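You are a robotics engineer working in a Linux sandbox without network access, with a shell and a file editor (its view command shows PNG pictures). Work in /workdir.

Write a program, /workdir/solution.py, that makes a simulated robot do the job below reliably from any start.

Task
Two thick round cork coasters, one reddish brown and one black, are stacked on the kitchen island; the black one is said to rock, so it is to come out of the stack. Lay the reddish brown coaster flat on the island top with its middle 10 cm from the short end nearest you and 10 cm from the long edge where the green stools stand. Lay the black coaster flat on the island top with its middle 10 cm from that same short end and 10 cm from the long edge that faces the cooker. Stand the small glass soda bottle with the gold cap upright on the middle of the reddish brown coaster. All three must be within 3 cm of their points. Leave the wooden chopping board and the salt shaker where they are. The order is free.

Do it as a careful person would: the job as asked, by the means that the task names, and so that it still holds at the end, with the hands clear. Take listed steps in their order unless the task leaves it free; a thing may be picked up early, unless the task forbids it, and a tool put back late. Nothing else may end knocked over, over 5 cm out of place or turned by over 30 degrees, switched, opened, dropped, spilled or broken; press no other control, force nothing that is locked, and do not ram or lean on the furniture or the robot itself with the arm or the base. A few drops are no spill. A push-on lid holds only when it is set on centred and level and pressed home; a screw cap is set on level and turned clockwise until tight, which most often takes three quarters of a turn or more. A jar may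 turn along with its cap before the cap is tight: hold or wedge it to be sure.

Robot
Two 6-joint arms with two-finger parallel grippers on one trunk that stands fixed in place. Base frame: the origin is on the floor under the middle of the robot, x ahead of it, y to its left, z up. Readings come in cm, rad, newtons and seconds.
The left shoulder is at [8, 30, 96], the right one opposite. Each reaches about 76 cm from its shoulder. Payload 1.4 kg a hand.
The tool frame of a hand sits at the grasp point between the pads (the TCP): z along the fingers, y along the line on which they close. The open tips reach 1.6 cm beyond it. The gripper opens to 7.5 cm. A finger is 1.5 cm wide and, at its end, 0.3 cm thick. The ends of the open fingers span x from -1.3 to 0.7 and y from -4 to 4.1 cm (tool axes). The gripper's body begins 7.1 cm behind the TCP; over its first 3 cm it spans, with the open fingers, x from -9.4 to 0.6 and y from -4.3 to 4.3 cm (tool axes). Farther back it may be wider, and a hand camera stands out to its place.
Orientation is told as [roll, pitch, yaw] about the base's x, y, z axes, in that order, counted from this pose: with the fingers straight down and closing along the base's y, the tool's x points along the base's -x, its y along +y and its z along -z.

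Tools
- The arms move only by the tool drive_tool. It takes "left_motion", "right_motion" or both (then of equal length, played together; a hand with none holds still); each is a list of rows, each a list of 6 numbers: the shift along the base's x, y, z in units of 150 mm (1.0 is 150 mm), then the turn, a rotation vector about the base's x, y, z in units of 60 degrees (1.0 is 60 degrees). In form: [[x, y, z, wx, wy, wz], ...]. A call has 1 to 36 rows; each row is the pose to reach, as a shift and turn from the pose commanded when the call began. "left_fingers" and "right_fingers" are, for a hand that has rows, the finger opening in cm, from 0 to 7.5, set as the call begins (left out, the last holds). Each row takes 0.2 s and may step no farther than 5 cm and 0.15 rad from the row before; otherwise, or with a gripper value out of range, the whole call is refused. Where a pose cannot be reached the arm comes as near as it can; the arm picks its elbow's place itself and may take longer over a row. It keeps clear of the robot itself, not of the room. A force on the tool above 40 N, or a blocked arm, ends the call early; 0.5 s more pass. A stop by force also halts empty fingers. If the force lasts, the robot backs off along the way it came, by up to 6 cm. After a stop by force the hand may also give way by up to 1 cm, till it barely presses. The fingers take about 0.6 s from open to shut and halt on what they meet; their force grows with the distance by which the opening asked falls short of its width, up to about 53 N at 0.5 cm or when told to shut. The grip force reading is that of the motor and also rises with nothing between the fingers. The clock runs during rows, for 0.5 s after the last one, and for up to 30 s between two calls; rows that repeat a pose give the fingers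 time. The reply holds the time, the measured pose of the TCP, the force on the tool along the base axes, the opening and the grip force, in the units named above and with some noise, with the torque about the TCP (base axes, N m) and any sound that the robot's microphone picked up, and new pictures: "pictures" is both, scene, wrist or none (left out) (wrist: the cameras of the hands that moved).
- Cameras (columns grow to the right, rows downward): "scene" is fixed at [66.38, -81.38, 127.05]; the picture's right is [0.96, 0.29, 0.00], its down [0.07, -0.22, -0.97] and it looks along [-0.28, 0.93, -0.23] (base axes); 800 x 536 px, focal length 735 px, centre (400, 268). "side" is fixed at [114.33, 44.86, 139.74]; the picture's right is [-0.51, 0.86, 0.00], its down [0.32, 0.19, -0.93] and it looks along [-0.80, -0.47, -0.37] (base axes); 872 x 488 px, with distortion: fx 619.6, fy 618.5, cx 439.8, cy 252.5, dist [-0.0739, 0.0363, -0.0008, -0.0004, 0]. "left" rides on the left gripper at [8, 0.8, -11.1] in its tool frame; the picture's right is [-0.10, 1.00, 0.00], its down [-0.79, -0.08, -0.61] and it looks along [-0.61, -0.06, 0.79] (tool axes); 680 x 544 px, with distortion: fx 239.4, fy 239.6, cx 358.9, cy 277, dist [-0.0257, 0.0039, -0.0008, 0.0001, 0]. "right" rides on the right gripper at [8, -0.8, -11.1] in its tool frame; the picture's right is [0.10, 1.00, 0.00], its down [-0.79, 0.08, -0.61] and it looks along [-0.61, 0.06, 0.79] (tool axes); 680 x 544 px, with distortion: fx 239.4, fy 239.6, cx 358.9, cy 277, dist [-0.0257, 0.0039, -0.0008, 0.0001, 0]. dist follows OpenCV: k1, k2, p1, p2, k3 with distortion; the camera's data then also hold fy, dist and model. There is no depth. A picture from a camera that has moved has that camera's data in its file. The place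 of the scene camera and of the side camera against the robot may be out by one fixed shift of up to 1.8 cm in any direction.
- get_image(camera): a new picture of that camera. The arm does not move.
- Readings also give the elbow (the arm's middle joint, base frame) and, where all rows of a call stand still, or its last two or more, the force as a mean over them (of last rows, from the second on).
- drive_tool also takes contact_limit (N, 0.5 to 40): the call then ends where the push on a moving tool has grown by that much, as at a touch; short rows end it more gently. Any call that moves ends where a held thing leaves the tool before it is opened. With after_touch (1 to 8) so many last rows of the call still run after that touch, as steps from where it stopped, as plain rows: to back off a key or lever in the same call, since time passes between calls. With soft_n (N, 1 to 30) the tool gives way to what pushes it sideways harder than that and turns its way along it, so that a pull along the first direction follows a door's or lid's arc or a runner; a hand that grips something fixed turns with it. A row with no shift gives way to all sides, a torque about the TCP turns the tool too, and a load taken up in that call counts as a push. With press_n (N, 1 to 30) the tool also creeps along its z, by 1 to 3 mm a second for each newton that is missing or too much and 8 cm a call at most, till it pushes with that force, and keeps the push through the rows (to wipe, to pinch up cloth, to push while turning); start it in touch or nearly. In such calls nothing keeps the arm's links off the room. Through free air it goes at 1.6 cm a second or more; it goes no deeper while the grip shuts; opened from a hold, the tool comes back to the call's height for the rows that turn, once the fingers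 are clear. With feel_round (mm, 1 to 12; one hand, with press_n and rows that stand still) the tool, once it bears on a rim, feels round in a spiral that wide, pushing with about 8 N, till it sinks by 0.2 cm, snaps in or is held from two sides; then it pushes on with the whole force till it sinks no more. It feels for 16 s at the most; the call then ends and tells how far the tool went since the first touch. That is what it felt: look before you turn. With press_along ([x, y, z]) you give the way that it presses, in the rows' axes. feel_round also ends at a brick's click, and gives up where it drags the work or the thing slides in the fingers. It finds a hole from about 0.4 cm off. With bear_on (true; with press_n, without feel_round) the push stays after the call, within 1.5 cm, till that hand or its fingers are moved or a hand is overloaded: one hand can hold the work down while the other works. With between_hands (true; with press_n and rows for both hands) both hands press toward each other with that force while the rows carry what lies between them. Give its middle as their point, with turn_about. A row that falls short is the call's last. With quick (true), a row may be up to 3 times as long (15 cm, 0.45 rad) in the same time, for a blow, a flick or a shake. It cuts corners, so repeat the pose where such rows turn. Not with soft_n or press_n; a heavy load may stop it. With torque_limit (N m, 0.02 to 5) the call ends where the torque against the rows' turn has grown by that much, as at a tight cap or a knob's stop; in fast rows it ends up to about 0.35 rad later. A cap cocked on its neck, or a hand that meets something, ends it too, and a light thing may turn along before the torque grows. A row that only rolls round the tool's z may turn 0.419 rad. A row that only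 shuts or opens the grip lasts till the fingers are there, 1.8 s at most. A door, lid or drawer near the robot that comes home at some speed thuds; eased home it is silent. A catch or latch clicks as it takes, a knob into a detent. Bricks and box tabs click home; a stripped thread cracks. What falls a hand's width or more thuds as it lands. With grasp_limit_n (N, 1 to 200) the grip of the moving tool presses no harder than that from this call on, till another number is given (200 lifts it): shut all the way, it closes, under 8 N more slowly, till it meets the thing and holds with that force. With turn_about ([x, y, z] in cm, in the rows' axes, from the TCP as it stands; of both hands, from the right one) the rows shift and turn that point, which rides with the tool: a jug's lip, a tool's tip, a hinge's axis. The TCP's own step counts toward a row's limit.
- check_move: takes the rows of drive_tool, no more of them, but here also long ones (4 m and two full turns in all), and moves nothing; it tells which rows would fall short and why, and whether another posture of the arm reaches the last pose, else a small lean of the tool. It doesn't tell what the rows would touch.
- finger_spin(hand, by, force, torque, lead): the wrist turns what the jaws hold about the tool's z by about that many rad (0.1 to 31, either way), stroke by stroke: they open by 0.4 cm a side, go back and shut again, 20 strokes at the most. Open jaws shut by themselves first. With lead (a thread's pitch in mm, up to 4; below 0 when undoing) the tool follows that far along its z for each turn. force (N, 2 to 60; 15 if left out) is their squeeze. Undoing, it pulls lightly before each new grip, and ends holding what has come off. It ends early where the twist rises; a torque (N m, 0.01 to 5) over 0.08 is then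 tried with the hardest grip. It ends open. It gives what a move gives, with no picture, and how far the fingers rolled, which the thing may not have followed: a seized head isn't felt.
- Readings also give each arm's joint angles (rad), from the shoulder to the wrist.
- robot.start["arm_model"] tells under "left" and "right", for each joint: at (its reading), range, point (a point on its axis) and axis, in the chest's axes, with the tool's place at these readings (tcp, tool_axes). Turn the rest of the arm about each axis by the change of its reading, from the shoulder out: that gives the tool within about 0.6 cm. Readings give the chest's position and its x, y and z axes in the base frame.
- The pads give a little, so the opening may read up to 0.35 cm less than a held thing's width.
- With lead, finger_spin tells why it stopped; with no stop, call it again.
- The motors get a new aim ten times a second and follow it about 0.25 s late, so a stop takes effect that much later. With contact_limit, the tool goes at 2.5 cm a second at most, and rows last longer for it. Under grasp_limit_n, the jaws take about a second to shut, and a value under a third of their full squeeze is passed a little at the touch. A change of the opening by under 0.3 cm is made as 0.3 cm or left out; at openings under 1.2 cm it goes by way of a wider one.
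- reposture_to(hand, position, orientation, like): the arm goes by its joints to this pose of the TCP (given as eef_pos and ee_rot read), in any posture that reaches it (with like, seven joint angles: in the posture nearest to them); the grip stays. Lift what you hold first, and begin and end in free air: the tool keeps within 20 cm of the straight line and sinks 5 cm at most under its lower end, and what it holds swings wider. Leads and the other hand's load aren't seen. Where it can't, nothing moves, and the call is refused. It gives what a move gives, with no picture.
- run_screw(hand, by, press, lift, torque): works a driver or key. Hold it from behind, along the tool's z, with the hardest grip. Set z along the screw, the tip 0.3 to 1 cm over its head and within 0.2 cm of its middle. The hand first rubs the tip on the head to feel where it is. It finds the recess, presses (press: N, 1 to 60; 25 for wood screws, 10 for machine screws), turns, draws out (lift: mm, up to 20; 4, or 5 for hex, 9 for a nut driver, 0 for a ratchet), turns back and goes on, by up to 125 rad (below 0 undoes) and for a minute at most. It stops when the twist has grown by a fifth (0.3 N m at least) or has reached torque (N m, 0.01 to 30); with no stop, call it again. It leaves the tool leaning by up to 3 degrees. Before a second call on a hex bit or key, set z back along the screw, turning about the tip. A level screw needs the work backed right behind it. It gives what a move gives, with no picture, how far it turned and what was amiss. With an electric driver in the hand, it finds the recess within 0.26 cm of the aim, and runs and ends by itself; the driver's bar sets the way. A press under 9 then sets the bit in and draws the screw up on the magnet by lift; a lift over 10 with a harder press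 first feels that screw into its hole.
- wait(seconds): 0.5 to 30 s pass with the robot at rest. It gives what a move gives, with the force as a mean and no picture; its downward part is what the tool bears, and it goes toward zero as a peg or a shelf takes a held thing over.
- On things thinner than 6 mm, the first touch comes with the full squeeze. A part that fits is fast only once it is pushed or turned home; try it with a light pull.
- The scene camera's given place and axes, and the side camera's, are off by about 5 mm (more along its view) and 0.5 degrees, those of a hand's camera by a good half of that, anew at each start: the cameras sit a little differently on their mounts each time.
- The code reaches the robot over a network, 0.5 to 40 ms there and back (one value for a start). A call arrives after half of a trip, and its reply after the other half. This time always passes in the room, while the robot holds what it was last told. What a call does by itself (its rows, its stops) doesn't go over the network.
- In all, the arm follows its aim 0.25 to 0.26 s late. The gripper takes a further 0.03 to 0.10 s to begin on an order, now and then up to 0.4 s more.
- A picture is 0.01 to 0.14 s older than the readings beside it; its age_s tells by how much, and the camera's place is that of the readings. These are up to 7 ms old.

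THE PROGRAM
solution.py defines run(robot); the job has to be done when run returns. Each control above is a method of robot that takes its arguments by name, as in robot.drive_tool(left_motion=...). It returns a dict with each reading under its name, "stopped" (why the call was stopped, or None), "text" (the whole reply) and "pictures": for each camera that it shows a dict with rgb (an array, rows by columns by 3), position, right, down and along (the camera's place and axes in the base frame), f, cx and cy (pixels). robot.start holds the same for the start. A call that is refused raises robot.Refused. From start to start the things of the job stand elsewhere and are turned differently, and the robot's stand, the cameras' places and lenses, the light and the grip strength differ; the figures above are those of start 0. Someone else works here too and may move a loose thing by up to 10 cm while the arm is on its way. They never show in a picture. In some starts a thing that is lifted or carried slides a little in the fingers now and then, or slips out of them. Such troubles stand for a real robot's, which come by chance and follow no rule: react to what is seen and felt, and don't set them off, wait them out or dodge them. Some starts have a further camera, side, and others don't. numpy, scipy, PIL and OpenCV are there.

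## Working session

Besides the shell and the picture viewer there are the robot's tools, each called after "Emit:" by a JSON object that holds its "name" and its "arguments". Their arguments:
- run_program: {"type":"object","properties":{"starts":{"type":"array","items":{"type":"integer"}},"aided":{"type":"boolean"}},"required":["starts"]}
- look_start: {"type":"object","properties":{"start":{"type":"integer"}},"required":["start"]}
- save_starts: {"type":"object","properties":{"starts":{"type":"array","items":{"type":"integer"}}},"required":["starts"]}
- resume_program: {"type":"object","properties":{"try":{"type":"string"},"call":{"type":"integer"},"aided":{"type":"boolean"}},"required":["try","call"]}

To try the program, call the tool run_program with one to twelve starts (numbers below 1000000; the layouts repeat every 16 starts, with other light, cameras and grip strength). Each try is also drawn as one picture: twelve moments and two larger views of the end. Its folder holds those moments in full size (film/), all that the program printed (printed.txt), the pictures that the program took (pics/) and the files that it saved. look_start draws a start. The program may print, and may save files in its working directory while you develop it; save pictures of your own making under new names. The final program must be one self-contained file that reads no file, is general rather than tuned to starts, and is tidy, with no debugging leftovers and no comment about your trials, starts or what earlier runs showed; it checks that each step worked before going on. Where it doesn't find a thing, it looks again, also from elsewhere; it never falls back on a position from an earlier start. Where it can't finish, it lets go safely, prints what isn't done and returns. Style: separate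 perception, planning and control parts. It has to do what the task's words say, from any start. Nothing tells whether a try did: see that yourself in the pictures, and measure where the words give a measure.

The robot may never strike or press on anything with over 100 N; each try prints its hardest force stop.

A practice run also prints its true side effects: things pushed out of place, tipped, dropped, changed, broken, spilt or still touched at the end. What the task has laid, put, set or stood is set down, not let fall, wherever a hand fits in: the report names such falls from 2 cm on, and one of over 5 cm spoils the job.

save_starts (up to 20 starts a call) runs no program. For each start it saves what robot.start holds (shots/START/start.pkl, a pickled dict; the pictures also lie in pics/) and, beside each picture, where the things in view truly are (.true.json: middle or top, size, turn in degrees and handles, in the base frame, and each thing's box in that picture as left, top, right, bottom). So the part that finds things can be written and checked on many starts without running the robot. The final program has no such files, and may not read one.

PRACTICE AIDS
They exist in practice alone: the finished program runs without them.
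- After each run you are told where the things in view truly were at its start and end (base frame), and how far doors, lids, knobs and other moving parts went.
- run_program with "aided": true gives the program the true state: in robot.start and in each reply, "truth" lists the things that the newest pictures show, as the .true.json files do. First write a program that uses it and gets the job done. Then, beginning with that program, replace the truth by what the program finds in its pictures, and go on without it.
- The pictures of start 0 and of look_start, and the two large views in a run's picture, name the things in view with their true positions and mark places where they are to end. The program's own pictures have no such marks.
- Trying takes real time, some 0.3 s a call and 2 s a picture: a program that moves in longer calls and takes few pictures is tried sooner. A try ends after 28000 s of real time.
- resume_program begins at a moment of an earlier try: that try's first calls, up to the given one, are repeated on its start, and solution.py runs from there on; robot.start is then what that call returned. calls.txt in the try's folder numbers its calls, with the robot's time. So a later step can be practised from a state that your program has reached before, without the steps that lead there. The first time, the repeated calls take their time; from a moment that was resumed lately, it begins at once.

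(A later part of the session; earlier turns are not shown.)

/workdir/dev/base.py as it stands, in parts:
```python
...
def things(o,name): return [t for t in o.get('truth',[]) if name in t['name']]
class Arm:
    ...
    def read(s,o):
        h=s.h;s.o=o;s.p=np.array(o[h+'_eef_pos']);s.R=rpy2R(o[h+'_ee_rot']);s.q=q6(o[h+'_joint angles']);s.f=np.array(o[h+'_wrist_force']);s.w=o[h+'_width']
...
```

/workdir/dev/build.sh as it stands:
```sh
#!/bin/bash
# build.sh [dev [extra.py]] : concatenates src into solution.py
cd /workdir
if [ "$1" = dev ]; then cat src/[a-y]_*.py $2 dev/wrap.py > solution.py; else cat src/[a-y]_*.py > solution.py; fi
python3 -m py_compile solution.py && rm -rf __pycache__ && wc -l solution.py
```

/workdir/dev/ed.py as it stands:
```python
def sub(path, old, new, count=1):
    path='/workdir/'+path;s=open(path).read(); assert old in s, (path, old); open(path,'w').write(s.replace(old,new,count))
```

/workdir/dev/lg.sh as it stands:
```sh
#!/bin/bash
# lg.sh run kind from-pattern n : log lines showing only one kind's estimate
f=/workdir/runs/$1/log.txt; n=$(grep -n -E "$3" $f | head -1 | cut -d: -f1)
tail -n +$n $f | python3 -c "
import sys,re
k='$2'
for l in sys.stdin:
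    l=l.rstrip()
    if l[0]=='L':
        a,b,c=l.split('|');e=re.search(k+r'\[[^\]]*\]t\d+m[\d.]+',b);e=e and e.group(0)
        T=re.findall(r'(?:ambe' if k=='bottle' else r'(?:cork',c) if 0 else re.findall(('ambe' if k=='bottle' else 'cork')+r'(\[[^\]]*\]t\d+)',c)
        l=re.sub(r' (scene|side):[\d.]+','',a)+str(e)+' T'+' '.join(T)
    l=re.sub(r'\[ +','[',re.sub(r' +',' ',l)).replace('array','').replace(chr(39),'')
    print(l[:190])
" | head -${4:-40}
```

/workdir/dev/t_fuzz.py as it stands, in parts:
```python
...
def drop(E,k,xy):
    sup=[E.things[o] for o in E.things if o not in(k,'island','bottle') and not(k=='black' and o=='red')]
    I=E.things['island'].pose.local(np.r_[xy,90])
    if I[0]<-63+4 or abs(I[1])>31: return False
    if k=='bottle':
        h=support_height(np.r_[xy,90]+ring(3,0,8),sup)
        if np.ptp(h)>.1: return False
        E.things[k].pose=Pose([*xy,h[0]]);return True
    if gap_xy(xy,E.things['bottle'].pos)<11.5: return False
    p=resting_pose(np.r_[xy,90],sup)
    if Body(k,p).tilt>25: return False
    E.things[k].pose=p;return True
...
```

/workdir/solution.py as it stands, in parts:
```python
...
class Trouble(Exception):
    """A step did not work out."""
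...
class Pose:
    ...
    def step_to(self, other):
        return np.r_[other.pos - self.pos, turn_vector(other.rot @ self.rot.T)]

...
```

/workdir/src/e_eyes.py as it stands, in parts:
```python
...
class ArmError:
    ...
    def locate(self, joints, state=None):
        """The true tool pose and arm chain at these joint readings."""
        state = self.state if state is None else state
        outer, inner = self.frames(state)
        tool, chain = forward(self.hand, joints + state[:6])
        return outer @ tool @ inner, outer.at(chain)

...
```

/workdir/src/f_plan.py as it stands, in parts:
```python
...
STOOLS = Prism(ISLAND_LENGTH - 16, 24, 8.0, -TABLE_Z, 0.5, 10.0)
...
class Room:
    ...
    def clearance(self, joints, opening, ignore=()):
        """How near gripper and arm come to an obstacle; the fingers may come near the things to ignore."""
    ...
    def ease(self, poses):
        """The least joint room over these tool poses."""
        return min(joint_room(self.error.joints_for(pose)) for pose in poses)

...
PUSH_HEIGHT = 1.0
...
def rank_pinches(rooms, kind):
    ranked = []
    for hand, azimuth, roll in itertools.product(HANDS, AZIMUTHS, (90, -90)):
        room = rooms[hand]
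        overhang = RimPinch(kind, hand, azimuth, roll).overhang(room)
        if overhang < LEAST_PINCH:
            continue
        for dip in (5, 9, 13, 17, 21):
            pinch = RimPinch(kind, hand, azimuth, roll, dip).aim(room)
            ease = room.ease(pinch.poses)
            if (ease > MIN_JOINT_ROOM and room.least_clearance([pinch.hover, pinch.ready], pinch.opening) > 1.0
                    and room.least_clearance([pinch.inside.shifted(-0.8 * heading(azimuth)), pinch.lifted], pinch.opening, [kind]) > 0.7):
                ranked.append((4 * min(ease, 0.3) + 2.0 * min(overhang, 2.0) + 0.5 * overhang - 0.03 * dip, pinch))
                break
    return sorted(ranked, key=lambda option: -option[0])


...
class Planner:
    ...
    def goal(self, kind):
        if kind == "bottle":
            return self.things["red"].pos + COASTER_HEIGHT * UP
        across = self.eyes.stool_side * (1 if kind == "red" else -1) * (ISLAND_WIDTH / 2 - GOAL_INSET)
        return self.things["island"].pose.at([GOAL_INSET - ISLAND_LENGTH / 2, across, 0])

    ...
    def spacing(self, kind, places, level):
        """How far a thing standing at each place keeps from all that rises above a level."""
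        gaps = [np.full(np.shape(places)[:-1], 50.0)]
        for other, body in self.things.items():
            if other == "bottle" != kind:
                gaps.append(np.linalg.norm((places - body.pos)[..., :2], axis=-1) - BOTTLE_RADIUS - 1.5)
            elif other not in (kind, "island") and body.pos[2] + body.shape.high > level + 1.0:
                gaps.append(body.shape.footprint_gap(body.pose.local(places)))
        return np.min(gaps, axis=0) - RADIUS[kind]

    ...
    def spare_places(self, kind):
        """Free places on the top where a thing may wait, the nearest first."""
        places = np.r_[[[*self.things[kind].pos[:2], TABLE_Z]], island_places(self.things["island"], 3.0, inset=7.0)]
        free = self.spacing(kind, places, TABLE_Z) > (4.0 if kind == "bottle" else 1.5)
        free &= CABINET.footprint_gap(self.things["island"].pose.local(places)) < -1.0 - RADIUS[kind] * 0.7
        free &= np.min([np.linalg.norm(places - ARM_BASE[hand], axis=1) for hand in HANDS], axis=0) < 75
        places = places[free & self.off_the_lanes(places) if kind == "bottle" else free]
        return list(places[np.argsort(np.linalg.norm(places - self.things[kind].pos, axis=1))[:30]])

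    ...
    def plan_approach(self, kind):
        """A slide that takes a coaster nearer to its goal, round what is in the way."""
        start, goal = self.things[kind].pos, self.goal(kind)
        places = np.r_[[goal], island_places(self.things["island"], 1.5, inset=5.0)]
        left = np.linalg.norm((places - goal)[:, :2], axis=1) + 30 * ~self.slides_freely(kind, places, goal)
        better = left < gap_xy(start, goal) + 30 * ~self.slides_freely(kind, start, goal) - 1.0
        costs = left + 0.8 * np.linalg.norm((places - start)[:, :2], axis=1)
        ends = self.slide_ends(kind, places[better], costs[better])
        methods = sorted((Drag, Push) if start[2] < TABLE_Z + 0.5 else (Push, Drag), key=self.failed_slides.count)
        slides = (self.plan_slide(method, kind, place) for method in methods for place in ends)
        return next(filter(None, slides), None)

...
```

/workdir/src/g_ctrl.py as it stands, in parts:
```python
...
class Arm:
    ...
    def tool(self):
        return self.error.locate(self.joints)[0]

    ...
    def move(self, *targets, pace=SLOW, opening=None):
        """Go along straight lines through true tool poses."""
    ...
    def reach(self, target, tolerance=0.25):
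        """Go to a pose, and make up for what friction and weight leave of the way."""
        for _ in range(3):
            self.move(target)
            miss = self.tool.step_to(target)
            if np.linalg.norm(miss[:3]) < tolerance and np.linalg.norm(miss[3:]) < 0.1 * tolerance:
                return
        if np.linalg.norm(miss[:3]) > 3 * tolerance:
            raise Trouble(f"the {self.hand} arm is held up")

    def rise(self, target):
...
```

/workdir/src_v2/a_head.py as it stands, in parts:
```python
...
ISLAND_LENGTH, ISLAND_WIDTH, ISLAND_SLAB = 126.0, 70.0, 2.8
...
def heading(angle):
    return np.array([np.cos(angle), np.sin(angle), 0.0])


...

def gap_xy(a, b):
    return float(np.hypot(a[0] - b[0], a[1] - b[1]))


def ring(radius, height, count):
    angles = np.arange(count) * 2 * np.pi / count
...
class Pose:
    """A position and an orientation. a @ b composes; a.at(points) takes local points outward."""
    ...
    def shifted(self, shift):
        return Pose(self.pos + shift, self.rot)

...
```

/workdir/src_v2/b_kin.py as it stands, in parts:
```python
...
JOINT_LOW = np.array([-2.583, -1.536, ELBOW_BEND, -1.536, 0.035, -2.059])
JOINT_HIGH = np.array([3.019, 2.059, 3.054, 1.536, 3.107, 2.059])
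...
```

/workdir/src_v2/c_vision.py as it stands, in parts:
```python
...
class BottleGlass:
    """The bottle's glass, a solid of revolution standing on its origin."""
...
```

Emit:
{"name": "run_program", "arguments": {"starts": [61,62,63,64,65,66,67,68,69,70,71,72]}}

```text
start 61: the program ran to its end; ended at 195 s after 147 calls; force stops 0; side effects: none; picture: runs/014_start61/film.png
truly, at the start (base frame, cm): cork trivet middle [62.3, -2.3, 96.4], turned -135.0 degrees; island top top [93.0, 28.6, 90.0], turned 45.0 degrees; cork trivet middle [64.3, -2.8, 94.0], turned -135.0 degrees; amber soda bottle middle [52.2, 31.7, 98.2], turned -47.0 degrees; right stool seat middle [49.5, 22.4, 74.7], slid to 13.5 (shut 0.0, open 14.0); right stool lever middle [40.1, 17.1, 66.0], turned to -0.0 degrees (shut 0.0, open 14.0)
truly, at the end (base frame, cm): cork trivet middle [38.6, 8.3, 91.2], turned -129.0 degrees; island top top [93.0, 28.6, 90.0], turned 45.0 degrees; cork trivet middle [73.2, -26.6, 91.2], turned -141.0 degrees; amber soda bottle middle [39.2, 7.6, 100.7], turned -48.0 degrees
truly, parts that move: right stool seat slides from 0 (shut) to 140 (open) mm: 135 at the start, 135 to 135 on the way, 135 at the end; right stool lever turns from 0 (shut) to 14 (open) degrees: -0 at the start, -0 to -0 on the way, -0 at the end
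All three are in place.

start 62: the program ran to its end; ended at 212 s after 152 calls; force stops 0; side effects: none; picture: runs/014_start62/film.png
truly, at the start (base frame, cm): cork trivet middle [56.8, -0.7, 96.4], turned -180.0 degrees; island top top [101.0, -0.5, 90.0], turned 0.0 degrees; cork trivet middle [57.8, -2.4, 94.0], turned -180.0 degrees; amber soda bottle middle [79.7, 25.7, 98.2], turned -109.0 degrees; right stool seat middle [65.9, 25.8, 74.7], slid to 13.5 (shut 0.0, open 14.0)
truly, at the end (base frame, cm): cork trivet middle [48.1, 24.1, 91.2], turned -179.0 degrees; island top top [101.0, -0.5, 90.0], turned 0.0 degrees; cork trivet middle [48.8, -25.6, 91.2], turned 168.0 degrees; amber soda bottle middle [48.4, 24.4, 100.7], turned -108.0 degrees
truly, parts that move: right stool seat slides from 0 (shut) to 140 (open) mm: 135 at the start, 135 to 135 on the way, 135 at the end
All three are in place.

start 63: the program ran to its end; ended at 198 s after 149 calls; force stops 0; side effects: none; picture: runs/014_start63/film.png
truly, at the start (base frame, cm): cork trivet middle [60.5, -0.7, 96.4], turned -180.0 degrees; island top top [101.0, -0.5, 90.0], turned 0.0 degrees; cork trivet middle [61.5, -2.4, 94.0], turned 180.0 degrees; amber soda bottle middle [79.5, 30.3, 98.2], turned -6.0 degrees; right stool seat middle [65.9, 25.8, 74.7], slid to 13.5 (shut 0.0, open 14.0)
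truly, at the end (base frame, cm): cork trivet middle [48.5, 24.1, 91.2], turned -179.0 degrees; island top top [101.0, -0.5, 90.0], turned 0.0 degrees; cork trivet middle [48.5, -25.8, 91.2], turned 173.0 degrees; amber soda bottle middle [48.9, 23.8, 100.7], turned -7.0 degrees
truly, parts that move: right stool seat slides from 0 (shut) to 140 (open) mm: 135 at the start, 135 to 135 on the way, 135 at the end
All three are in place.

start 64: the program ran to its end; ended at 194 s after 147 calls; force stops 0; side effects: none; picture: runs/014_start64/film.png
truly, at the start (base frame, cm): cork trivet middle [46.0, -5.7, 96.4], turned -180.0 degrees; island top top [101.0, -5.5, 90.0], turned 0.0 degrees; cork trivet middle [47.0, -7.4, 94.0], turned -180.0 degrees; amber soda bottle middle [74.5, 13.6, 98.2], turned -2.0 degrees; chopping board middle [57.5, -5.7, 91.4], turned 180.0 degrees; right stool seat middle [65.9, 20.8, 74.7], slid to 13.5 (shut 0.0, open 14.0)
truly, at the end (base frame, cm): cork trivet middle [48.9, 19.0, 91.2], turned 179.0 degrees; island top top [101.0, -5.5, 90.0], turned 0.0 degrees; cork trivet middle [48.7, -30.7, 91.2], turned 154.0 degrees; amber soda bottle middle [49.1, 19.4, 100.7], turned -2.0 degrees
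truly, parts that move: right stool seat slides from 0 (shut) to 140 (open) mm: 135 at the start, 135 to 135 on the way, 135 at the end
All three are in place.

start 65: the program ran to its end; ended at 202 s after 155 calls; force stops 0; side effects: none; picture: runs/014_start65/film.png
truly, at the start (base frame, cm): cork trivet middle [57.6, -0.7, 96.4], turned -180.0 degrees; island top top [101.0, -0.5, 90.0], turned 0.0 degrees; cork trivet middle [58.6, -2.4, 94.0], turned -180.0 degrees; amber soda bottle middle [78.1, 28.8, 98.2], turned -12.0 degrees; right stool seat middle [65.9, 25.8, 74.7], slid to 13.5 (shut 0.0, open 14.0)
truly, at the end (base frame, cm): cork trivet middle [48.5, 24.1, 91.2], turned 179.0 degrees; island top top [101.0, -0.5, 90.0], turned 0.0 degrees; cork trivet middle [48.7, -25.8, 91.2], turned 164.0 degrees; amber soda bottle middle [48.5, 24.2, 100.7], turned -12.0 degrees
truly, parts that move: right stool seat slides from 0 (shut) to 140 (open) mm: 135 at the start, 135 to 135 on the way, 135 at the end
All three are in place.

start 66: the program ran to its end; ended at 192 s after 145 calls; force stops 0; side effects: none; picture: runs/014_start66/film.png
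truly, at the start (base frame, cm): cork trivet middle [45.2, -5.7, 96.4], turned -180.0 degrees; island top top [101.0, -5.5, 90.0], turned 0.0 degrees; cork trivet middle [46.2, -7.4, 94.0], turned -180.0 degrees; amber soda bottle middle [65.4, 19.7, 98.2], turned 19.0 degrees; chopping board middle [56.7, -5.7, 91.4], turned 180.0 degrees; right stool seat middle [65.9, 20.8, 74.7], slid to 13.5 (shut 0.0, open 14.0)
truly, at the end (base frame, cm): cork trivet middle [48.5, 18.9, 91.2], turned -177.0 degrees; island top top [101.0, -5.5, 90.0], turned 0.0 degrees; cork trivet middle [48.6, -30.5, 91.2], turned 159.0 degrees; amber soda bottle middle [49.0, 18.3, 100.6], turned 19.0 degrees
truly, parts that move: right stool seat slides from 0 (shut) to 140 (open) mm: 135 at the start, 135 to 135 on the way, 135 at the end
All three are in place.

start 67: the program ran to its end; ended at 197 s after 143 calls; force stops 0; side effects: none; picture: runs/014_start67/film.png
truly, at the start (base frame, cm): cork trivet middle [51.4, -5.7, 96.4], turned -180.0 degrees; island top top [106.0, -5.5, 90.0], turned 0.0 degrees; cork trivet middle [52.4, -7.4, 94.0], turned -180.0 degrees; amber soda bottle middle [66.3, 16.9, 98.2], turned 168.0 degrees; chopping board middle [62.9, -5.7, 91.4], turned 180.0 degrees; right stool seat middle [70.9, 20.8, 74.7], slid to 13.5 (shut 0.0, open 14.0)
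truly, at the end (base frame, cm): cork trivet middle [53.5, 19.3, 91.2], turned -130.0 degrees; island top top [106.0, -5.5, 90.0], turned 0.0 degrees; cork trivet middle [53.8, -30.7, 91.2], turned -180.0 degrees; amber soda bottle middle [53.7, 19.1, 100.6], turned 168.0 degrees
truly, parts that move: right stool seat slides from 0 (shut) to 140 (open) mm: 135 at the start, 135 to 135 on the way, 135 at the end
All three are in place.

start 68: the program ran to its end; ended at 204 s after 152 calls; force stops 0; side effects: none; picture: runs/014_start68/film.png
truly, at the start (base frame, cm): cork trivet middle [63.8, -0.7, 96.4], turned -180.0 degrees; island top top [101.0, -0.5, 90.0], turned 0.0 degrees; cork trivet middle [64.8, -2.4, 94.0], turned 180.0 degrees; amber soda bottle middle [77.1, 29.9, 98.2], turned -33.0 degrees; right stool seat middle [65.9, 25.8, 74.7], slid to 13.5 (shut 0.0, open 14.0)
truly, at the end (base frame, cm): cork trivet middle [48.3, 24.0, 91.2], turned 179.0 degrees; island top top [101.0, -0.5, 90.0], turned 0.0 degrees; cork trivet middle [48.5, -25.6, 91.2], turned 169.0 degrees; amber soda bottle middle [48.6, 23.9, 100.7], turned -34.0 degrees
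truly, parts that move: right stool seat slides from 0 (shut) to 140 (open) mm: 135 at the start, 135 to 135 on the way, 135 at the end
All three are in place.

start 69: the program ran to its end; ended at 220 s after 173 calls; force stops 0; side effects: none; picture: runs/014_start69/film.png
truly, at the start (base frame, cm): cork trivet middle [58.6, -5.7, 96.4], turned -180.0 degrees; island top top [101.0, -5.5, 90.0], turned 0.0 degrees; cork trivet middle [59.6, -7.4, 94.0], turned -180.0 degrees; amber soda bottle middle [74.2, 22.4, 98.2], turned 84.0 degrees; right stool seat middle [65.9, 20.8, 74.7], slid to 13.5 (shut 0.0, open 14.0)
truly, at the end (base frame, cm): cork trivet middle [49.0, 19.0, 91.2], turned 180.0 degrees; island top top [101.0, -5.5, 90.0], turned 0.0 degrees; cork trivet middle [48.4, -30.9, 91.2], turned 154.0 degrees; amber soda bottle middle [48.8, 18.2, 100.7], turned 85.0 degrees
truly, parts that move: right stool seat slides from 0 (shut) to 140 (open) mm: 135 at the start, 135 to 135 on the way, 135 at the end
the left arm is held up
All three are in place.

start 70: the program ran to its end; ended at 199 s after 147 calls; force stops 0; side effects: none; picture: runs/014_start70/film.png
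truly, at the start (base frame, cm): cork trivet middle [49.5, 2.4, 96.4], turned -180.0 degrees; island top top [101.0, -0.5, 90.0], turned 0.0 degrees; cork trivet middle [50.5, 0.7, 94.0], turned -180.0 degrees; amber soda bottle middle [72.9, 25.5, 98.2], turned 47.0 degrees; right stool seat middle [65.9, 25.8, 74.7], slid to 13.5 (shut 0.0, open 14.0); chopping board middle [61.0, 2.4, 91.4], turned 180.0 degrees
truly, at the end (base frame, cm): cork trivet middle [48.9, 23.9, 91.2], turned 180.0 degrees; island top top [101.0, -0.5, 90.0], turned 0.0 degrees; cork trivet middle [48.4, -25.7, 91.2], turned 169.0 degrees; amber soda bottle middle [49.2, 24.3, 100.7], turned 47.0 degrees
truly, parts that move: right stool seat slides from 0 (shut) to 140 (open) mm: 135 at the start, 135 to 135 on the way, 135 at the end
All three are in place.

start 71: the program ran to its end; ended at 245 s after 186 calls; force stops 0; side effects: none; picture: runs/014_start71/film.png
truly, at the start (base frame, cm): cork trivet middle [45.7, 4.3, 96.4], turned -180.0 degrees; island top top [101.0, 4.5, 90.0], turned 0.0 degrees; cork trivet middle [46.7, 2.6, 94.0], turned 180.0 degrees; amber soda bottle middle [69.2, 33.8, 98.2], turned -118.0 degrees; chopping board middle [57.2, 4.3, 91.4], turned 180.0 degrees; right stool seat middle [65.9, 30.8, 74.7], slid to 13.5 (shut 0.0, open 14.0)
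truly, at the end (base frame, cm): cork trivet middle [48.5, 29.0, 91.2], turned -170.0 degrees; island top top [101.0, 4.5, 90.0], turned 0.0 degrees; cork trivet middle [48.4, -20.8, 91.2], turned 162.0 degrees; amber soda bottle middle [48.6, 28.6, 100.7], turned -117.0 degrees
truly, parts that move: right stool seat slides from 0 (shut) to 140 (open) mm: 135 at the start, 135 to 135 on the way, 135 at the end
the bottle has slid in the fingers
All three are in place.

start 72: the program ran to its end; ended at 199 s after 155 calls; force stops 0; side effects: none; picture: runs/014_start72/film.png
truly, at the start (base frame, cm): cork trivet middle [58.3, -0.7, 96.4], turned -180.0 degrees; island top top [96.0, -0.5, 90.0], turned 0.0 degrees; cork trivet middle [59.3, -2.4, 94.0], turned 180.0 degrees; amber soda bottle middle [76.9, 27.2, 98.2], turned 172.0 degrees; right stool seat middle [60.9, 25.8, 74.7], slid to 13.5 (shut 0.0, open 14.0)
truly, at the end (base frame, cm): cork trivet middle [43.3, 23.7, 91.2], turned -170.0 degrees; island top top [96.0, -0.5, 90.0], turned 0.0 degrees; cork trivet middle [43.5, -25.6, 91.2], turned 159.0 degrees; amber soda bottle middle [43.4, 23.6, 100.7], turned 172.0 degrees
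truly, parts that move: right stool seat slides from 0 (shut) to 140 (open) mm: 135 at the start, 135 to 135 on the way, 135 at the end
All three are in place.
```

View /workdir/runs/014_start69/film.png

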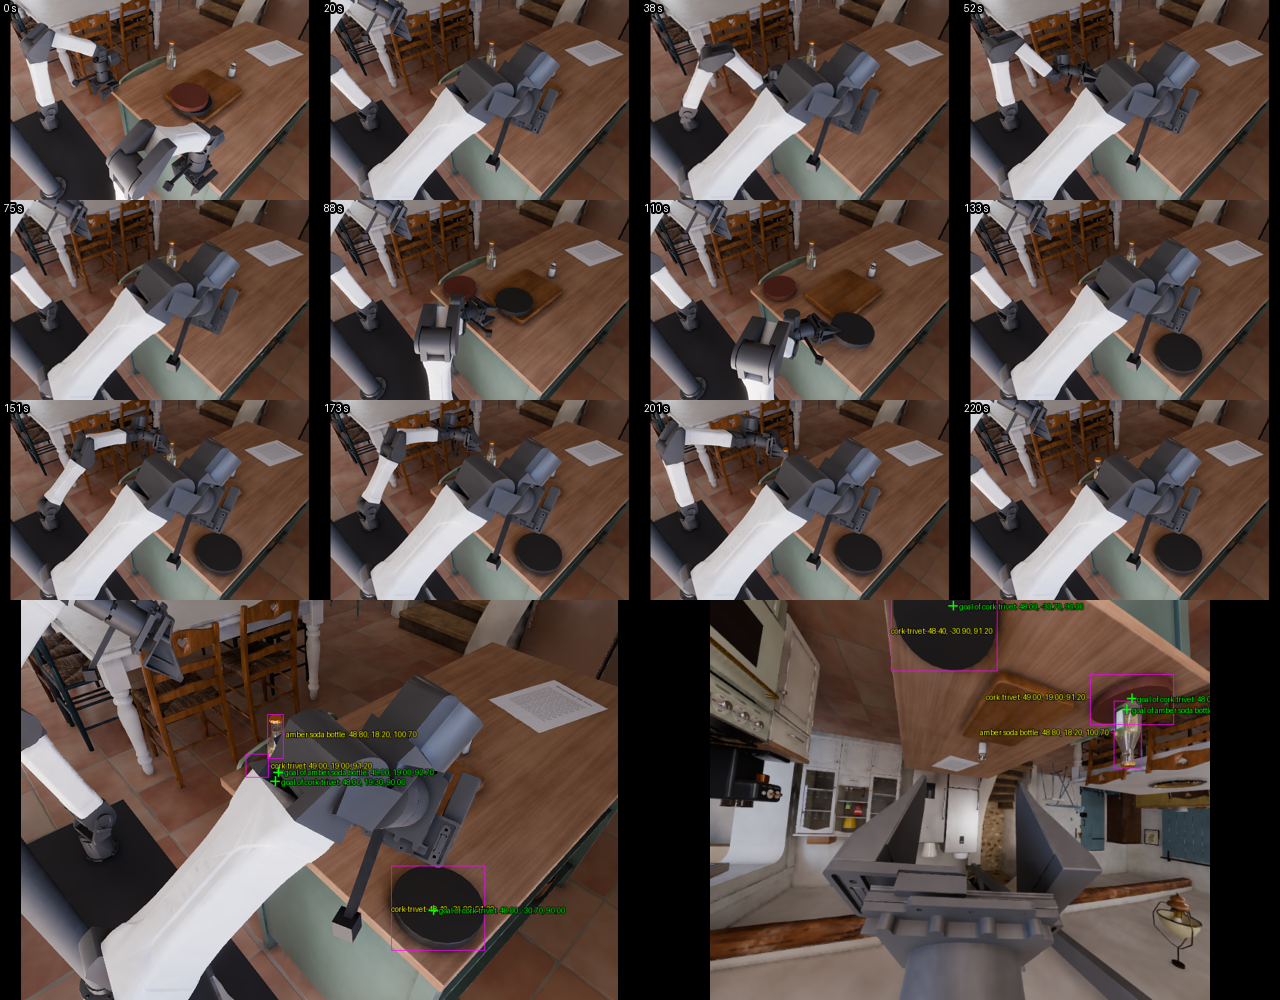

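```bash
cd /workdir/dev; ls ../runs/014_start69; grep -B7 -A5 TROUBLE ../runs/014_start69/log.txt | sed -E 's/ +/ /g; s/\[ /[/g' | cut -c1-150; echo; ./lg.sh 014_start71 bottle 'PLAN bottle' 60 2>/dev/null | grep -E -A40 'set_fingers<pick' | grep -v '^L' | cut -c1-120 | head -34
```

```text
calls.txt
film
film.png
log.pkl
log.txt
pics
printed.txt
solution.py
#103 139 l travel<pick_up n13 p[65.3 29.9 107.7] dip10 e[-0.4 0.2 0.8]1.1 f[-1. 0. 2.] w7.5 
L18 left:0.58(0.5,1.0) scene:0.88 | red[48.1 18.6 90. ]t0m0.43 black[47.5 -31.5 90. ]t0m0.76 bottle[73.6 22.1 90. ]t0m0.68 | TRUE 
#107 143 l move<pick_up n6 p[69.1 26.1 103.1] dip11 e[-0.3 -0.3 -0.7]1.1 f[-7. -0. -1.] w7.5 
L19 left:0.53(0.2,0.2) scene:0.88 | red[48.2 18.6 90. ]t0m0.40 black[47.5 -31.5 90. ]t0m0.79 bottle[73.7 22.1 90. ]t0m0.64 | TRUE 
#111 147 l move<reach<pick_up n11 p[72.9 23.5 104.2] dip9 e[0.4 0.1 0.4]0.8 f[3. 1. 2.] w7.5 
#112 148 l move<reach<pick_up n3 p[72.6 23.5 103. ] dip10 e[0.2 0. -0.8]0.9 f[6. 0. 0.] w7.5 
#113 150 l move<reach<pick_up n3 p[72.4 23.3 103. ] dip10 e[-0.1 -0.1 -0.8]0.9 f[9. 1. 0.] w7.5 
TROUBLE the left arm is held up
L20 left:0.57(0.2,0.3) right:0.90(0.1,0.0) scene:0.88 side:0.86 | red[48.2 18.7 90. ]t0m0.87 black[47.5 -31.5 90. ]t0m0.93 bottle[73.6 22. 90. ]t0m0.6
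#119 155 l relax<withdraw<recover n8 p[72.2 23.2 102.7] dip11 e[-0.2 0. 1.6]2.0 f[-7. -0. 0.] w7.5 
#120 158 l move<withdraw<recover n11 p[68.1 27.2 109.7] dip11 e[0.1 -0.3 -0.3]0.5 f[-5. -1. -2.] w7.5 
#121 161 l travel<look_from<look_around n13 p[32.3 29.6 120.3] dip42 e[0.5 -0. -0.4]0.8 f[2. -1. 3.] w7.5 
L21 left:0.84(0.3,1.1) right:0.90(0.1,0.1) scene:0.86 side:0.86 | red[48.1 18.6 90. ]t0m0.89 black[47.5 -31.5 90. ]t0m0.88 bottle[73.4 21.9 90. ]t0m0.

#117 161 l set_fingers<pick_up n4 p[69.4 34.1 103.7] dip10 e[-0. -0. 0.]0.4 f[-7. -1. 0.] w2.88
#118 162 l move<pick_up n6 p[69.3 34.5 103.8] dip11 e[0.6 -0.1 -1.8]0.9 f[2. 0. -1.] w2.88
#119 164 l move<rise<pick_up n5 p[68.5 34.7 103.9] dip12 e[-0.2 -0. -1.7]3.1 f[7. 1. -1.] w2.88
#120 166 l move<rise<pick_up n5 p[68.4 34.4 105.5] dip11 e[-0.3 -0.2 -0.1]1.1 f[2. 1. -4.] w2.91
GRIP bottle h15.3 r0.3 low -0.1 F 59.8
TROUBLE the bottle has slid in the fingers
GRIP bottle h15.3 r0.4 low -0.2 F 60.0
#127 171 l move<rise<deliver n6 p[68.3 34. 107.2] dip11 e[-0.1 0. -0.2]0.9 f[-5. -2. -6.] w2.91
#128 172 l move<carry<deliver n2 p[68.3 33.9 106.6] dip11 e[0.2 0.2 -0.8]1.3 f[6. 1. -2.] w2.91
GRIP bottle h15.3 r0.3 low 1.1 F 59.9
#132 175 l move<reach<set_down n3 p[67.8 33.9 106.3] dip10 e[-0. 0. 0.]0.2 f[7. 2. -2.] w2.91
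#133 176 l move<set_down<deliver n4 p[67.6 33.9 105.1] dip10 e[-0.2 0. 0.1]0.3 f[6. 1. -2.] w2.91
#134 179 l relax<set_down<deliver n8 p[67.6 33.8 104.9] dip10 e[-0. -0.2 4.3]6.7 f[-0. 0. 1.] w2.91
#135 181 l set_fingers<set_down<deliver n4 p[67.6 33.9 105. ] dip10 e[0. 0.1 0. ]0.2 f[-1. 0. -0.] w7.5
#136 184 l move<set_down<deliver n12 p[64.2 36.6 104.2] dip10 e[0.5 -0.1 -1.1]1.2 f[5. 1. 0.] w7.5
#137 186 l move<set_down<deliver n7 p[62. 37.9 110.9] dip10 e[-0.1 0.1 -0.5]0.7 f[0. -0. -3.] w7.5
#138 189 l travel<look_from<look_around n12 p[32.6 30.4 123. ] dip38 e[0.2 0.1 0.9]1.1 f[1. 2. -0.] w7.5
PLAN bottle NeckGrasp goal [48.7 29.3 92.4] {hand: left, azimuth: -35.0, dip: 10.0} 1s
#144 196 l travel<pick_up n12 p[58.2 40.4 107.9] dip10 e[-0.4 -0. 1. ]1.8 f[0. -0. 2.] w7.5
#148 201 l move<pick_up n7 p[62.2 37.8 103.1] dip10 e[-0.5 0.2 -0.7]1.6 f[-6. -1. 0.] w7.5
#152 206 l move<reach<pick_up n12 p[66.3 35.4 104.1] dip10 e[0.2 0.2 0.4]0.8 f[-6. -2. -1.] w7.5
#153 206 l move<reach<pick_up n2 p[66.3 35.2 104.2] dip10 e[0.2 -0. 0.4]0.5 f[-2. 1. 1.] w7.5
#154 208 l move<reach<pick_up n3 p[66.2 35.2 103.8] dip10 e[0.1 0. 0.1]0.3 f[0. 1. 1.] w7.5
#155 209 l move<reach<pick_up n5 p[67.5 34.2 103.3] dip10 e[-0.1 0. -0.5]0.6 f[-7. -2. -1.] w7.5
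#156 210 l move<reach<pick_up n3 p[67.6 34.3 103.4] dip10 e[-0. 0.1 -0.3]0.3 f[-10. -2. -2.] w7.5
#157 211 l move<reach<pick_up n2 p[67.7 34. 103.6] dip10 e[0.1 -0.1 -0.2]0.4 f[-2. -1. -1.] w7.5
#158 213 l set_fingers<pick_up n4 p[67.7 34. 103.5] dip10 e[0. 0. -0.]0.2 f[-4. -1. -0.] w2.85
#159 215 l move<pick_up n6 p[67.2 34.4 103.8] dip11 e[0.2 -0.2 -1.8]2.1 f[6. 0. -0.] w2.85
#160 216 l move<rise<pick_up n5 p[67. 34.6 103.8] dip12 e[0. -0.1 -1.8]2.8 f[4. 0. -3.] w2.85
#161 218 l move<rise<pick_up n5 p[66.8 34.9 104.9] dip11 e[-0.2 0.2 -0.7]1.8 f[1. 0. -6.] w2.85
#162 219 l move<rise<pick_up n3 p[67. 34.8 105.7] dip10 e[-0. 0.1 0.1]0.2 f[2. 0. -5.] w2.85
GRIP bottle h13.5 r0.0 low 1.9 F 60.2
#166 223 l move<carry<deliver n9 p[58. 31.8 108.1] dip9 e[0.2 -0.1 1.3]1.2 f[5. 2. -1.] w2.85
GRIP bottle h13.6 r0.1 low 4.6 F 59.8
```

```bash
cd /workdir/dev; python3 - <<'EOF'
from ed import sub
sub('src/g_ctrl.py','''        for _ in range(3):
            self.move(target)
            miss = self.tool.step_to(target)
            if np.linalg.norm(miss[:3]) < tolerance and np.linalg.norm(miss[3:]) < 0.1 * tolerance:
                return
        if np.linalg.norm(miss[:3]) > 3 * tolerance:
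            raise Trouble(f"the {self.hand} arm is held up")
''','''        for attempt in range(4):
            self.move(target)
            shift, turn = np.linalg.norm(self.tool.step_to(target).reshape(2, 3), axis=1)
            if shift < tolerance and turn < 0.1 * tolerance or attempt >= 2 and shift < 3 * tolerance:
                return
        raise Trouble(f"the {self.hand} arm is held up")
''')
EOF
./build.sh; cd ..; awk 'length>120{print FILENAME":"FNR": "$0}' src/*.py; python3 -m pyflakes solution.py 2>&1 | head; python3 - <<'EOF'
import re
s=open('/workdir/solution.py').read()
names=set(re.findall(r'^(?:def|class) (\w+)',s,re.M))|set(re.findall(r'^    def (\w+)',s,re.M))|{n for l in re.findall(r'^([A-Z_, ]+) =',s,re.M) for n in l.replace(' ','').split(',')}|set(re.findall(r'self\.(\w+)',s))
print([n for n in names if len(re.findall(r'\b'+n+r'\b',s))<2])
EOF
```

```text
1860 solution.py
src/c_vision.py:100:     "bottle": [(BottleGlass(), "glass"), (cylinder(CAP_RADIUS, BOTTLE_HEIGHT - CAP_HEIGHT, BOTTLE_HEIGHT, 0.3), "gold")],
src/e_eyes.py:34:         return np.array([here.step_to(self.locate(joints, self.state + 1e-4 * axis)[0]) for axis in np.eye(15)]).T / 1e-4
src/f_plan.py:30:             self.solids["stools"] = (STOOLS, eyes.things["island"].pose @ Pose([0, eyes.stool_side * ISLAND_WIDTH / 2, 0]))
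src/f_plan.py:67:                 needed = min(2.7, start_room + 4 * np.abs(joints - start).max(), goal_room + 4 * np.abs(joints - goal).max())
src/f_plan.py:79:             middle = np.clip((start + goal) / 2 + random.normal(0, size, 6) * [0.7, 0.7, 0.7, 1, 0.6, 0.6], JOINT_LOW + 0.1, JOINT_HIGH - 0.1)
src/f_plan.py:288:         self.stroke = [Pose([*(rim - touch)[:2], floor + PUSH_HEIGHT - tip[2]], rot) for rim, floor in zip(rims, floors)]
src/f_plan.py:323:                     and room.least_clearance([pinch.inside.shifted(-0.8 * heading(azimuth)), pinch.lifted], pinch.opening, [kind]) > 0.7):
src/f_plan.py:477:         costs = np.linalg.norm((places - body.pos)[:, :2], axis=1) + 0.3 * np.linalg.norm(places - self.goal(kind), axis=1)
python3.13: No module named pyflakes
['__matmul__']
```

```bash
cd /workdir/dev; python3 - <<'EOF'
from ed import sub
f='src/f_plan.py'
sub('src/c_vision.py','''    "bottle": [(BottleGlass(), "glass"), (cylinder''','''    "bottle": [(BottleGlass(), "glass"),
               (cylinder''')
sub('src/e_eyes.py','''        return np.array([here.step_to(self.locate(joints, self.state + 1e-4 * axis)[0]) for axis in np.eye(15)]).T / 1e-4
''','''        steps = [here.step_to(self.locate(joints, self.state + 1e-4 * axis)[0]) for axis in np.eye(15)]
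        return np.array(steps).T / 1e-4
''')
sub(f,'''            self.solids["stools"] = (STOOLS, eyes.things["island"].pose @ Pose([0, eyes.stool_side * ISLAND_WIDTH / 2, 0]))
''','''            stool_edge = Pose([0, eyes.stool_side * ISLAND_WIDTH / 2, 0])
            self.solids["stools"] = (STOOLS, eyes.things["island"].pose @ stool_edge)
''')
sub(f,'''                needed = min(2.7, start_room + 4 * np.abs(joints - start).max(), goal_room + 4 * np.abs(joints - goal).max())
                if self.clearance(joints, opening) < needed:
''','''                from_start, from_goal = np.abs(joints - start).max(), np.abs(joints - goal).max()
                if self.clearance(joints, opening) < min(2.7, start_room + 4 * from_start, goal_room + 4 * from_goal):
''')
sub(f,'''            middle = np.clip((start + goal) / 2 + random.normal(0, size, 6) * [0.7, 0.7, 0.7, 1, 0.6, 0.6], JOINT_LOW + 0.1, JOINT_HIGH - 0.1)
''','''            middle = (start + goal) / 2 + random.normal(0, size, 6) * [0.7, 0.7, 0.7, 1, 0.6, 0.6]
            middle = np.clip(middle, JOINT_LOW + 0.1, JOINT_HIGH - 0.1)
''')
sub(f,'''        self.stroke = [Pose([*(rim - touch)[:2], floor + PUSH_HEIGHT - tip[2]], rot) for rim, floor in zip(rims, floors)]
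''','''        self.stroke = [Pose([*(rim - touch)[:2], floor + PUSH_HEIGHT - tip[2]], rot)
                       for rim, floor in zip(rims, floors)]
''')
sub(f,'''            ease = room.ease(pinch.poses)
''','''            ease, at_rim = room.ease(pinch.poses), [pinch.inside.shifted(-0.8 * heading(azimuth)), pinch.lifted]
''')
sub(f,'''[pinch.inside.shifted(-0.8 * heading(azimuth)), pinch.lifted], pinch.opening, [kind])''','''at_rim, pinch.opening, [kind])''')
sub(f,'''        costs = np.linalg.norm((places - body.pos)[:, :2], axis=1) + 0.3 * np.linalg.norm(places - self.goal(kind), axis=1)
''','''        costs = gaps_xy(places, body.pos) + 0.3 * gaps_xy(places, self.goal(kind))
''')
sub('src/a_head.py','''def gap_xy(a, b):
    return float(np.hypot(a[0] - b[0], a[1] - b[1]))
''','''def gap_xy(a, b):
    """The level distance between points."""
    way = np.subtract(a, b)
    return np.hypot(way[..., 0], way[..., 1])
''')
sub(f,'gaps_xy','gap_xy',9)
sub(f,'np.linalg.norm((places - goal)[:, :2], axis=1)','gap_xy(places, goal)')
sub(f,'np.linalg.norm((places - start)[:, :2], axis=1)','gap_xy(places, start)')
sub(f,'np.linalg.norm((places - body.pos)[..., :2], axis=-1)','gap_xy(places, body.pos)')
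sub(f,'np.linalg.norm(places - self.things[kind].pos, axis=1)','gap_xy(places, self.things[kind].pos)')
EOF
grep -n 'gap_xy(' ../src/*.py | cut -d: -f3- | grep -o 'gap_xy([^()]*\(([^()]*)[^()]*\)*)' | sort -u | tr '\n' ';'; sed -i 's/gap_xy(xy,E.things/gap_xy(np.r_[xy,0],E.things/' t_fuzz.py; ./build.sh dev; export OMP_NUM_THREADS=1; python3 t_plan.py 3 13
```

```text
gap_xy(a, b);gap_xy(arm.tool.pos, release.down.pos);gap_xy(body.pos, goal);gap_xy(place, ARM_BASE[hand]);gap_xy(place, start);gap_xy(places, body.pos);gap_xy(places, goal);gap_xy(places, self.goal(kind));gap_xy(places, self.things[kind].pos);gap_xy(places, start);gap_xy(places[index], places[other]);gap_xy(pose.pos, ARM_BASE[self.hand]);gap_xy(pose.pos, island.pos);gap_xy(self.things[other].pos, body.pos);gap_xy(self.things[slide.kind].pos, slide.place);gap_xy(start, goal);gap_xy(tip, ARM_BASE[self.hand]);1939 solution.py
3 True red:laz-55d5>[53. 19.]hi97 r1,1 black:raz-5d5>[ 53. -31.]hi95 r1,1 bottle:laz-50d10>[53. 19.]hi94 r1,1 5s
13 True red:laz-5d5>[38.  9.]hi97 r1,1 black:raz40d17>[ 73. -27.]hi95 r1,1 bottle:laz-25d10>[38.  9.]hi94 r1,1 6s
```

Emit:
{"name": "run_program", "arguments": {"starts": [73,74,75,76,77,78,79,80,81,82,83,84]}}

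```text
start 73: the program ran to its end; ended at 201 s after 155 calls; force stops 0; side effects: none; picture: runs/015_start73/film.png
truly, at the start (base frame, cm): cork trivet middle [53.1, 9.3, 96.4], turned -180.0 degrees; island top top [101.0, 9.5, 90.0], turned 0.0 degrees; cork trivet middle [54.1, 7.6, 94.0], turned 180.0 degrees; amber soda bottle middle [76.6, 31.0, 98.2], turned 60.0 degrees; right stool seat middle [65.9, 35.8, 74.7], slid to 13.5 (shut 0.0, open 14.0); chopping board middle [64.6, 9.3, 91.4], turned 180.0 degrees
truly, at the end (base frame, cm): cork trivet middle [48.5, 33.9, 91.2], turned -164.0 degrees; island top top [101.0, 9.5, 90.0], turned 0.0 degrees; cork trivet middle [48.6, -15.7, 91.2], turned 179.0 degrees; amber soda bottle middle [49.5, 34.0, 100.7], turned 60.0 degrees
truly, parts that move: right stool seat slides from 0 (shut) to 140 (open) mm: 135 at the start, 135 to 135 on the way, 135 at the end
All three are in place.

start 74: the program ran to its end; ended at 198 s after 150 calls; force stops 0; side effects: none; picture: runs/015_start74/film.png
truly, at the start (base frame, cm): cork trivet middle [55.8, -0.7, 96.4], turned -180.0 degrees; island top top [96.0, -0.5, 90.0], turned 0.0 degrees; cork trivet middle [56.8, -2.4, 94.0], turned -180.0 degrees; amber soda bottle middle [65.1, 23.2, 98.2], turned -137.0 degrees; right stool seat middle [60.9, 25.8, 74.7], slid to 13.5 (shut 0.0, open 14.0)
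truly, at the end (base frame, cm): cork trivet middle [43.8, 24.0, 91.2], turned -179.0 degrees; island top top [96.0, -0.5, 90.0], turned 0.0 degrees; cork trivet middle [43.8, -25.9, 91.2], turned 159.0 degrees; amber soda bottle middle [43.7, 24.0, 100.7], turned -137.0 degrees
truly, parts that move: right stool seat slides from 0 (shut) to 140 (open) mm: 135 at the start, 135 to 135 on the way, 135 at the end
All three are in place.

start 75: the program ran to its end; ended at 288 s after 214 calls; force stops 0; side effects: none; picture: runs/015_start75/film.png
truly, at the start (base frame, cm): cork trivet middle [44.9, -0.7, 96.4], turned -180.0 degrees; island top top [101.0, -0.5, 90.0], turned 0.0 degrees; cork trivet middle [45.9, -2.4, 94.0], turned -180.0 degrees; amber soda bottle middle [65.3, 26.0, 98.2], turned -147.0 degrees; right stool seat middle [65.9, 25.8, 74.7], slid to 13.5 (shut 0.0, open 14.0); chopping board middle [56.4, -0.7, 91.4], turned -180.0 degrees
truly, at the end (base frame, cm): cork trivet middle [48.0, 23.9, 91.2], turned -179.0 degrees; island top top [101.0, -0.5, 90.0], turned 0.0 degrees; cork trivet middle [48.3, -25.6, 91.2], turned 158.0 degrees; amber soda bottle middle [47.9, 23.6, 100.6], turned -144.0 degrees
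truly, parts that move: right stool seat slides from 0 (shut) to 140 (open) mm: 135 at the start, 135 to 135 on the way, 135 at the end
the bottle has slid in the fingers
All three are in place.

start 76: the program ran to its end; ended at 192 s after 145 calls; force stops 0; side effects: none; picture: runs/015_start76/film.png
truly, at the start (base frame, cm): cork trivet middle [62.0, 4.3, 96.4], turned -180.0 degrees; cork trivet middle [63.0, 2.6, 94.0], turned -180.0 degrees; amber soda bottle middle [68.1, 31.2, 98.2], turned -160.0 degrees; right stool seat middle [65.9, 30.8, 74.7], slid to 13.5 (shut 0.0, open 14.0)
truly, at the end (base frame, cm): cork trivet middle [48.4, 29.0, 91.2], turned -179.0 degrees; island top top [101.0, 4.5, 90.0], turned 0.0 degrees; cork trivet middle [48.7, -20.5, 91.2], turned 174.0 degrees; amber soda bottle middle [47.7, 29.7, 100.7], turned -159.0 degrees
truly, parts that move: right stool seat slides from 0 (shut) to 140 (open) mm: 135 at the start, 135 to 135 on the way, 135 at the end
All three are in place.

start 77: the program ran to its end; ended at 195 s after 147 calls; force stops 0; side effects: none; picture: runs/015_start77/film.png
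truly, at the start (base frame, cm): cork trivet middle [62.3, -2.3, 96.4], turned -135.0 degrees; island top top [93.0, 28.6, 90.0], turned 45.0 degrees; cork trivet middle [64.3, -2.8, 94.0], turned -135.0 degrees; amber soda bottle middle [52.2, 31.7, 98.2], turned -47.0 degrees; right stool seat middle [49.5, 22.4, 74.7], slid to 13.5 (shut 0.0, open 14.0); right stool lever middle [40.1, 17.1, 66.0], turned to -0.0 degrees (shut 0.0, open 14.0)
truly, at the end (base frame, cm): cork trivet middle [38.3, 8.8, 91.2], turned -137.0 degrees; island top top [93.0, 28.6, 90.0], turned 45.0 degrees; cork trivet middle [73.8, -26.0, 91.2], turned -142.0 degrees; amber soda bottle middle [38.7, 8.1, 100.7], turned -47.0 degrees
truly, parts that move: right stool seat slides from 0 (shut) to 140 (open) mm: 135 at the start, 135 to 135 on the way, 135 at the end; right stool lever turns from 0 (shut) to 14 (open) degrees: -0 at the start, -0 to -0 on the way, -0 at the end
All three are in place.

start 78: the program ran to its end; ended at 249 s after 192 calls; force stops 0; side effects: none; picture: runs/015_start78/film.png
truly, at the start (base frame, cm): cork trivet middle [56.8, -0.7, 96.4], turned -180.0 degrees; island top top [101.0, -0.5, 90.0], turned 0.0 degrees; cork trivet middle [57.8, -2.4, 94.0], turned -180.0 degrees; amber soda bottle middle [79.7, 25.7, 98.2], turned -109.0 degrees; right stool seat middle [65.9, 25.8, 74.7], slid to 13.5 (shut 0.0, open 14.0)
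truly, at the end (base frame, cm): cork trivet middle [48.1, 24.0, 91.2], turned -176.0 degrees; island top top [101.0, -0.5, 90.0], turned 0.0 degrees; cork trivet middle [48.9, -25.7, 91.2], turned 164.0 degrees; amber soda bottle middle [48.3, 23.7, 100.7], turned -110.0 degrees
truly, parts that move: right stool seat slides from 0 (shut) to 140 (open) mm: 135 at the start, 135 to 135 on the way, 135 at the end
the bottle has slid in the fingers
All three are in place.

start 79: the program ran to its end; ended at 197 s after 150 calls; force stops 0; side effects: none; picture: runs/015_start79/film.png
truly, at the start (base frame, cm): cork trivet middle [60.5, -0.7, 96.4], turned -180.0 degrees; island top top [101.0, -0.5, 90.0], turned 0.0 degrees; cork trivet middle [61.5, -2.4, 94.0], turned 180.0 degrees; amber soda bottle middle [79.5, 30.3, 98.2], turned -6.0 degrees; right stool seat middle [65.9, 25.8, 74.7], slid to 13.5 (shut 0.0, open 14.0)
truly, at the end (base frame, cm): cork trivet middle [48.5, 23.9, 91.2], turned 179.0 degrees; island top top [101.0, -0.5, 90.0], turned 0.0 degrees; cork trivet middle [48.5, -25.8, 91.2], turned 169.0 degrees; amber soda bottle middle [48.6, 23.6, 100.7], turned -7.0 degrees
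truly, parts that move: right stool seat slides from 0 (shut) to 140 (open) mm: 135 at the start, 135 to 135 on the way, 135 at the end
All three are in place.

start 80: the program ran to its end; ended at 193 s after 148 calls; force stops 0; side effects: none; picture: runs/015_start80/film.png
truly, at the start (base frame, cm): cork trivet middle [46.0, -5.7, 96.4], turned -180.0 degrees; island top top [101.0, -5.5, 90.0], turned 0.0 degrees; cork trivet middle [47.0, -7.4, 94.0], turned -180.0 degrees; amber soda bottle middle [74.5, 13.6, 98.2], turned -2.0 degrees; chopping board middle [57.5, -5.7, 91.4], turned 180.0 degrees; right stool seat middle [65.9, 20.8, 74.7], slid to 13.5 (shut 0.0, open 14.0)
truly, at the end (base frame, cm): cork trivet middle [48.4, 19.2, 91.2], turned 179.0 degrees; island top top [101.0, -5.5, 90.0], turned 0.0 degrees; cork trivet middle [48.5, -30.4, 91.2], turned 159.0 degrees; amber soda bottle middle [48.7, 19.3, 100.6], turned -2.0 degrees
truly, parts that move: right stool seat slides from 0 (shut) to 140 (open) mm: 135 at the start, 135 to 135 on the way, 135 at the end
All three are in place.

start 81: the program ran to its end; ended at 202 s after 152 calls; force stops 0; side effects: none; picture: runs/015_start81/film.png
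truly, at the start (base frame, cm): cork trivet middle [57.6, -0.7, 96.4], turned -180.0 degrees; island top top [101.0, -0.5, 90.0], turned 0.0 degrees; cork trivet middle [58.6, -2.4, 94.0], turned -180.0 degrees; amber soda bottle middle [78.1, 28.8, 98.2], turned -12.0 degrees; right stool seat middle [65.9, 25.8, 74.7], slid to 13.5 (shut 0.0, open 14.0)
truly, at the end (base frame, cm): cork trivet middle [48.7, 24.0, 91.2], turned 180.0 degrees; island top top [101.0, -0.5, 90.0], turned 0.0 degrees; cork trivet middle [48.8, -25.3, 91.2], turned 159.0 degrees; amber soda bottle middle [48.8, 24.3, 100.6], turned -13.0 degrees
truly, parts that move: right stool seat slides from 0 (shut) to 140 (open) mm: 135 at the start, 135 to 135 on the way, 135 at the end
All three are in place.

start 82: the program ran to its end; ended at 325 s after 242 calls; force stops 0; side effects: none; picture: runs/015_start82/film.png
truly, at the start (base frame, cm): cork trivet middle [45.2, -5.7, 96.4], turned -180.0 degrees; island top top [101.0, -5.5, 90.0], turned 0.0 degrees; cork trivet middle [46.2, -7.4, 94.0], turned -180.0 degrees; amber soda bottle middle [65.4, 19.7, 98.2], turned 19.0 degrees; chopping board middle [56.7, -5.7, 91.4], turned 180.0 degrees; right stool seat middle [65.9, 20.8, 74.7], slid to 13.5 (shut 0.0, open 14.0)
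truly, at the end (base frame, cm): cork trivet middle [48.0, 18.9, 91.2], turned -179.0 degrees; island top top [101.0, -5.5, 90.0], turned 0.0 degrees; cork trivet middle [48.2, -30.6, 91.2], turned 149.0 degrees; amber soda bottle middle [48.2, 18.5, 100.6], turned 19.0 degrees
truly, parts that move: right stool seat slides from 0 (shut) to 140 (open) mm: 135 at the start, 135 to 135 on the way, 135 at the end
the black coaster is no longer where it was
the black coaster didn't slide along
the black coaster didn't slide along
All three are in place.

start 83: the program ran to its end; ended at 227 s after 169 calls; force stops 0; side effects: none; picture: runs/015_start83/film.png
truly, at the start (base frame, cm): cork trivet middle [51.4, -5.7, 96.4], turned -180.0 degrees; island top top [106.0, -5.5, 90.0], turned 0.0 degrees; cork trivet middle [52.4, -7.4, 94.0], turned -180.0 degrees; amber soda bottle middle [66.3, 16.9, 98.2], turned 168.0 degrees; chopping board middle [62.9, -5.7, 91.4], turned 180.0 degrees; right stool seat middle [70.9, 20.8, 74.7], slid to 13.5 (shut 0.0, open 14.0)
truly, at the end (base frame, cm): cork trivet middle [52.7, 19.1, 91.2], turned -180.0 degrees; island top top [106.0, -5.5, 90.0], turned 0.0 degrees; cork trivet middle [53.6, -30.7, 91.2], turned 179.0 degrees; amber soda bottle middle [53.1, 19.0, 100.7], turned 172.0 degrees
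truly, parts that move: right stool seat slides from 0 (shut) to 140 (open) mm: 135 at the start, 135 to 135 on the way, 135 at the end
the left arm stopped: stopped in row 7 (left hand): the held thing left the tool; the commanded pose is now the measured one
All three are in place.

start 84: the program ran to its end; ended at 203 s after 153 calls; force stops 0; side effects: none; picture: runs/015_start84/film.png
truly, at the start (base frame, cm): cork trivet middle [63.8, -0.7, 96.4], turned -180.0 degrees; island top top [101.0, -0.5, 90.0], turned 0.0 degrees; cork trivet middle [64.8, -2.4, 94.0], turned 180.0 degrees; amber soda bottle middle [77.1, 29.9, 98.2], turned -33.0 degrees; right stool seat middle [65.9, 25.8, 74.7], slid to 13.5 (shut 0.0, open 14.0)
truly, at the end (base frame, cm): cork trivet middle [48.5, 24.0, 91.2], turned -176.0 degrees; island top top [101.0, -0.5, 90.0], turned 0.0 degrees; cork trivet middle [48.4, -25.6, 91.2], turned 168.0 degrees; amber soda bottle middle [49.4, 23.9, 100.6], turned -33.0 degrees
truly, parts that move: right stool seat slides from 0 (shut) to 140 (open) mm: 135 at the start, 135 to 135 on the way, 135 at the end
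All three are in place.
```

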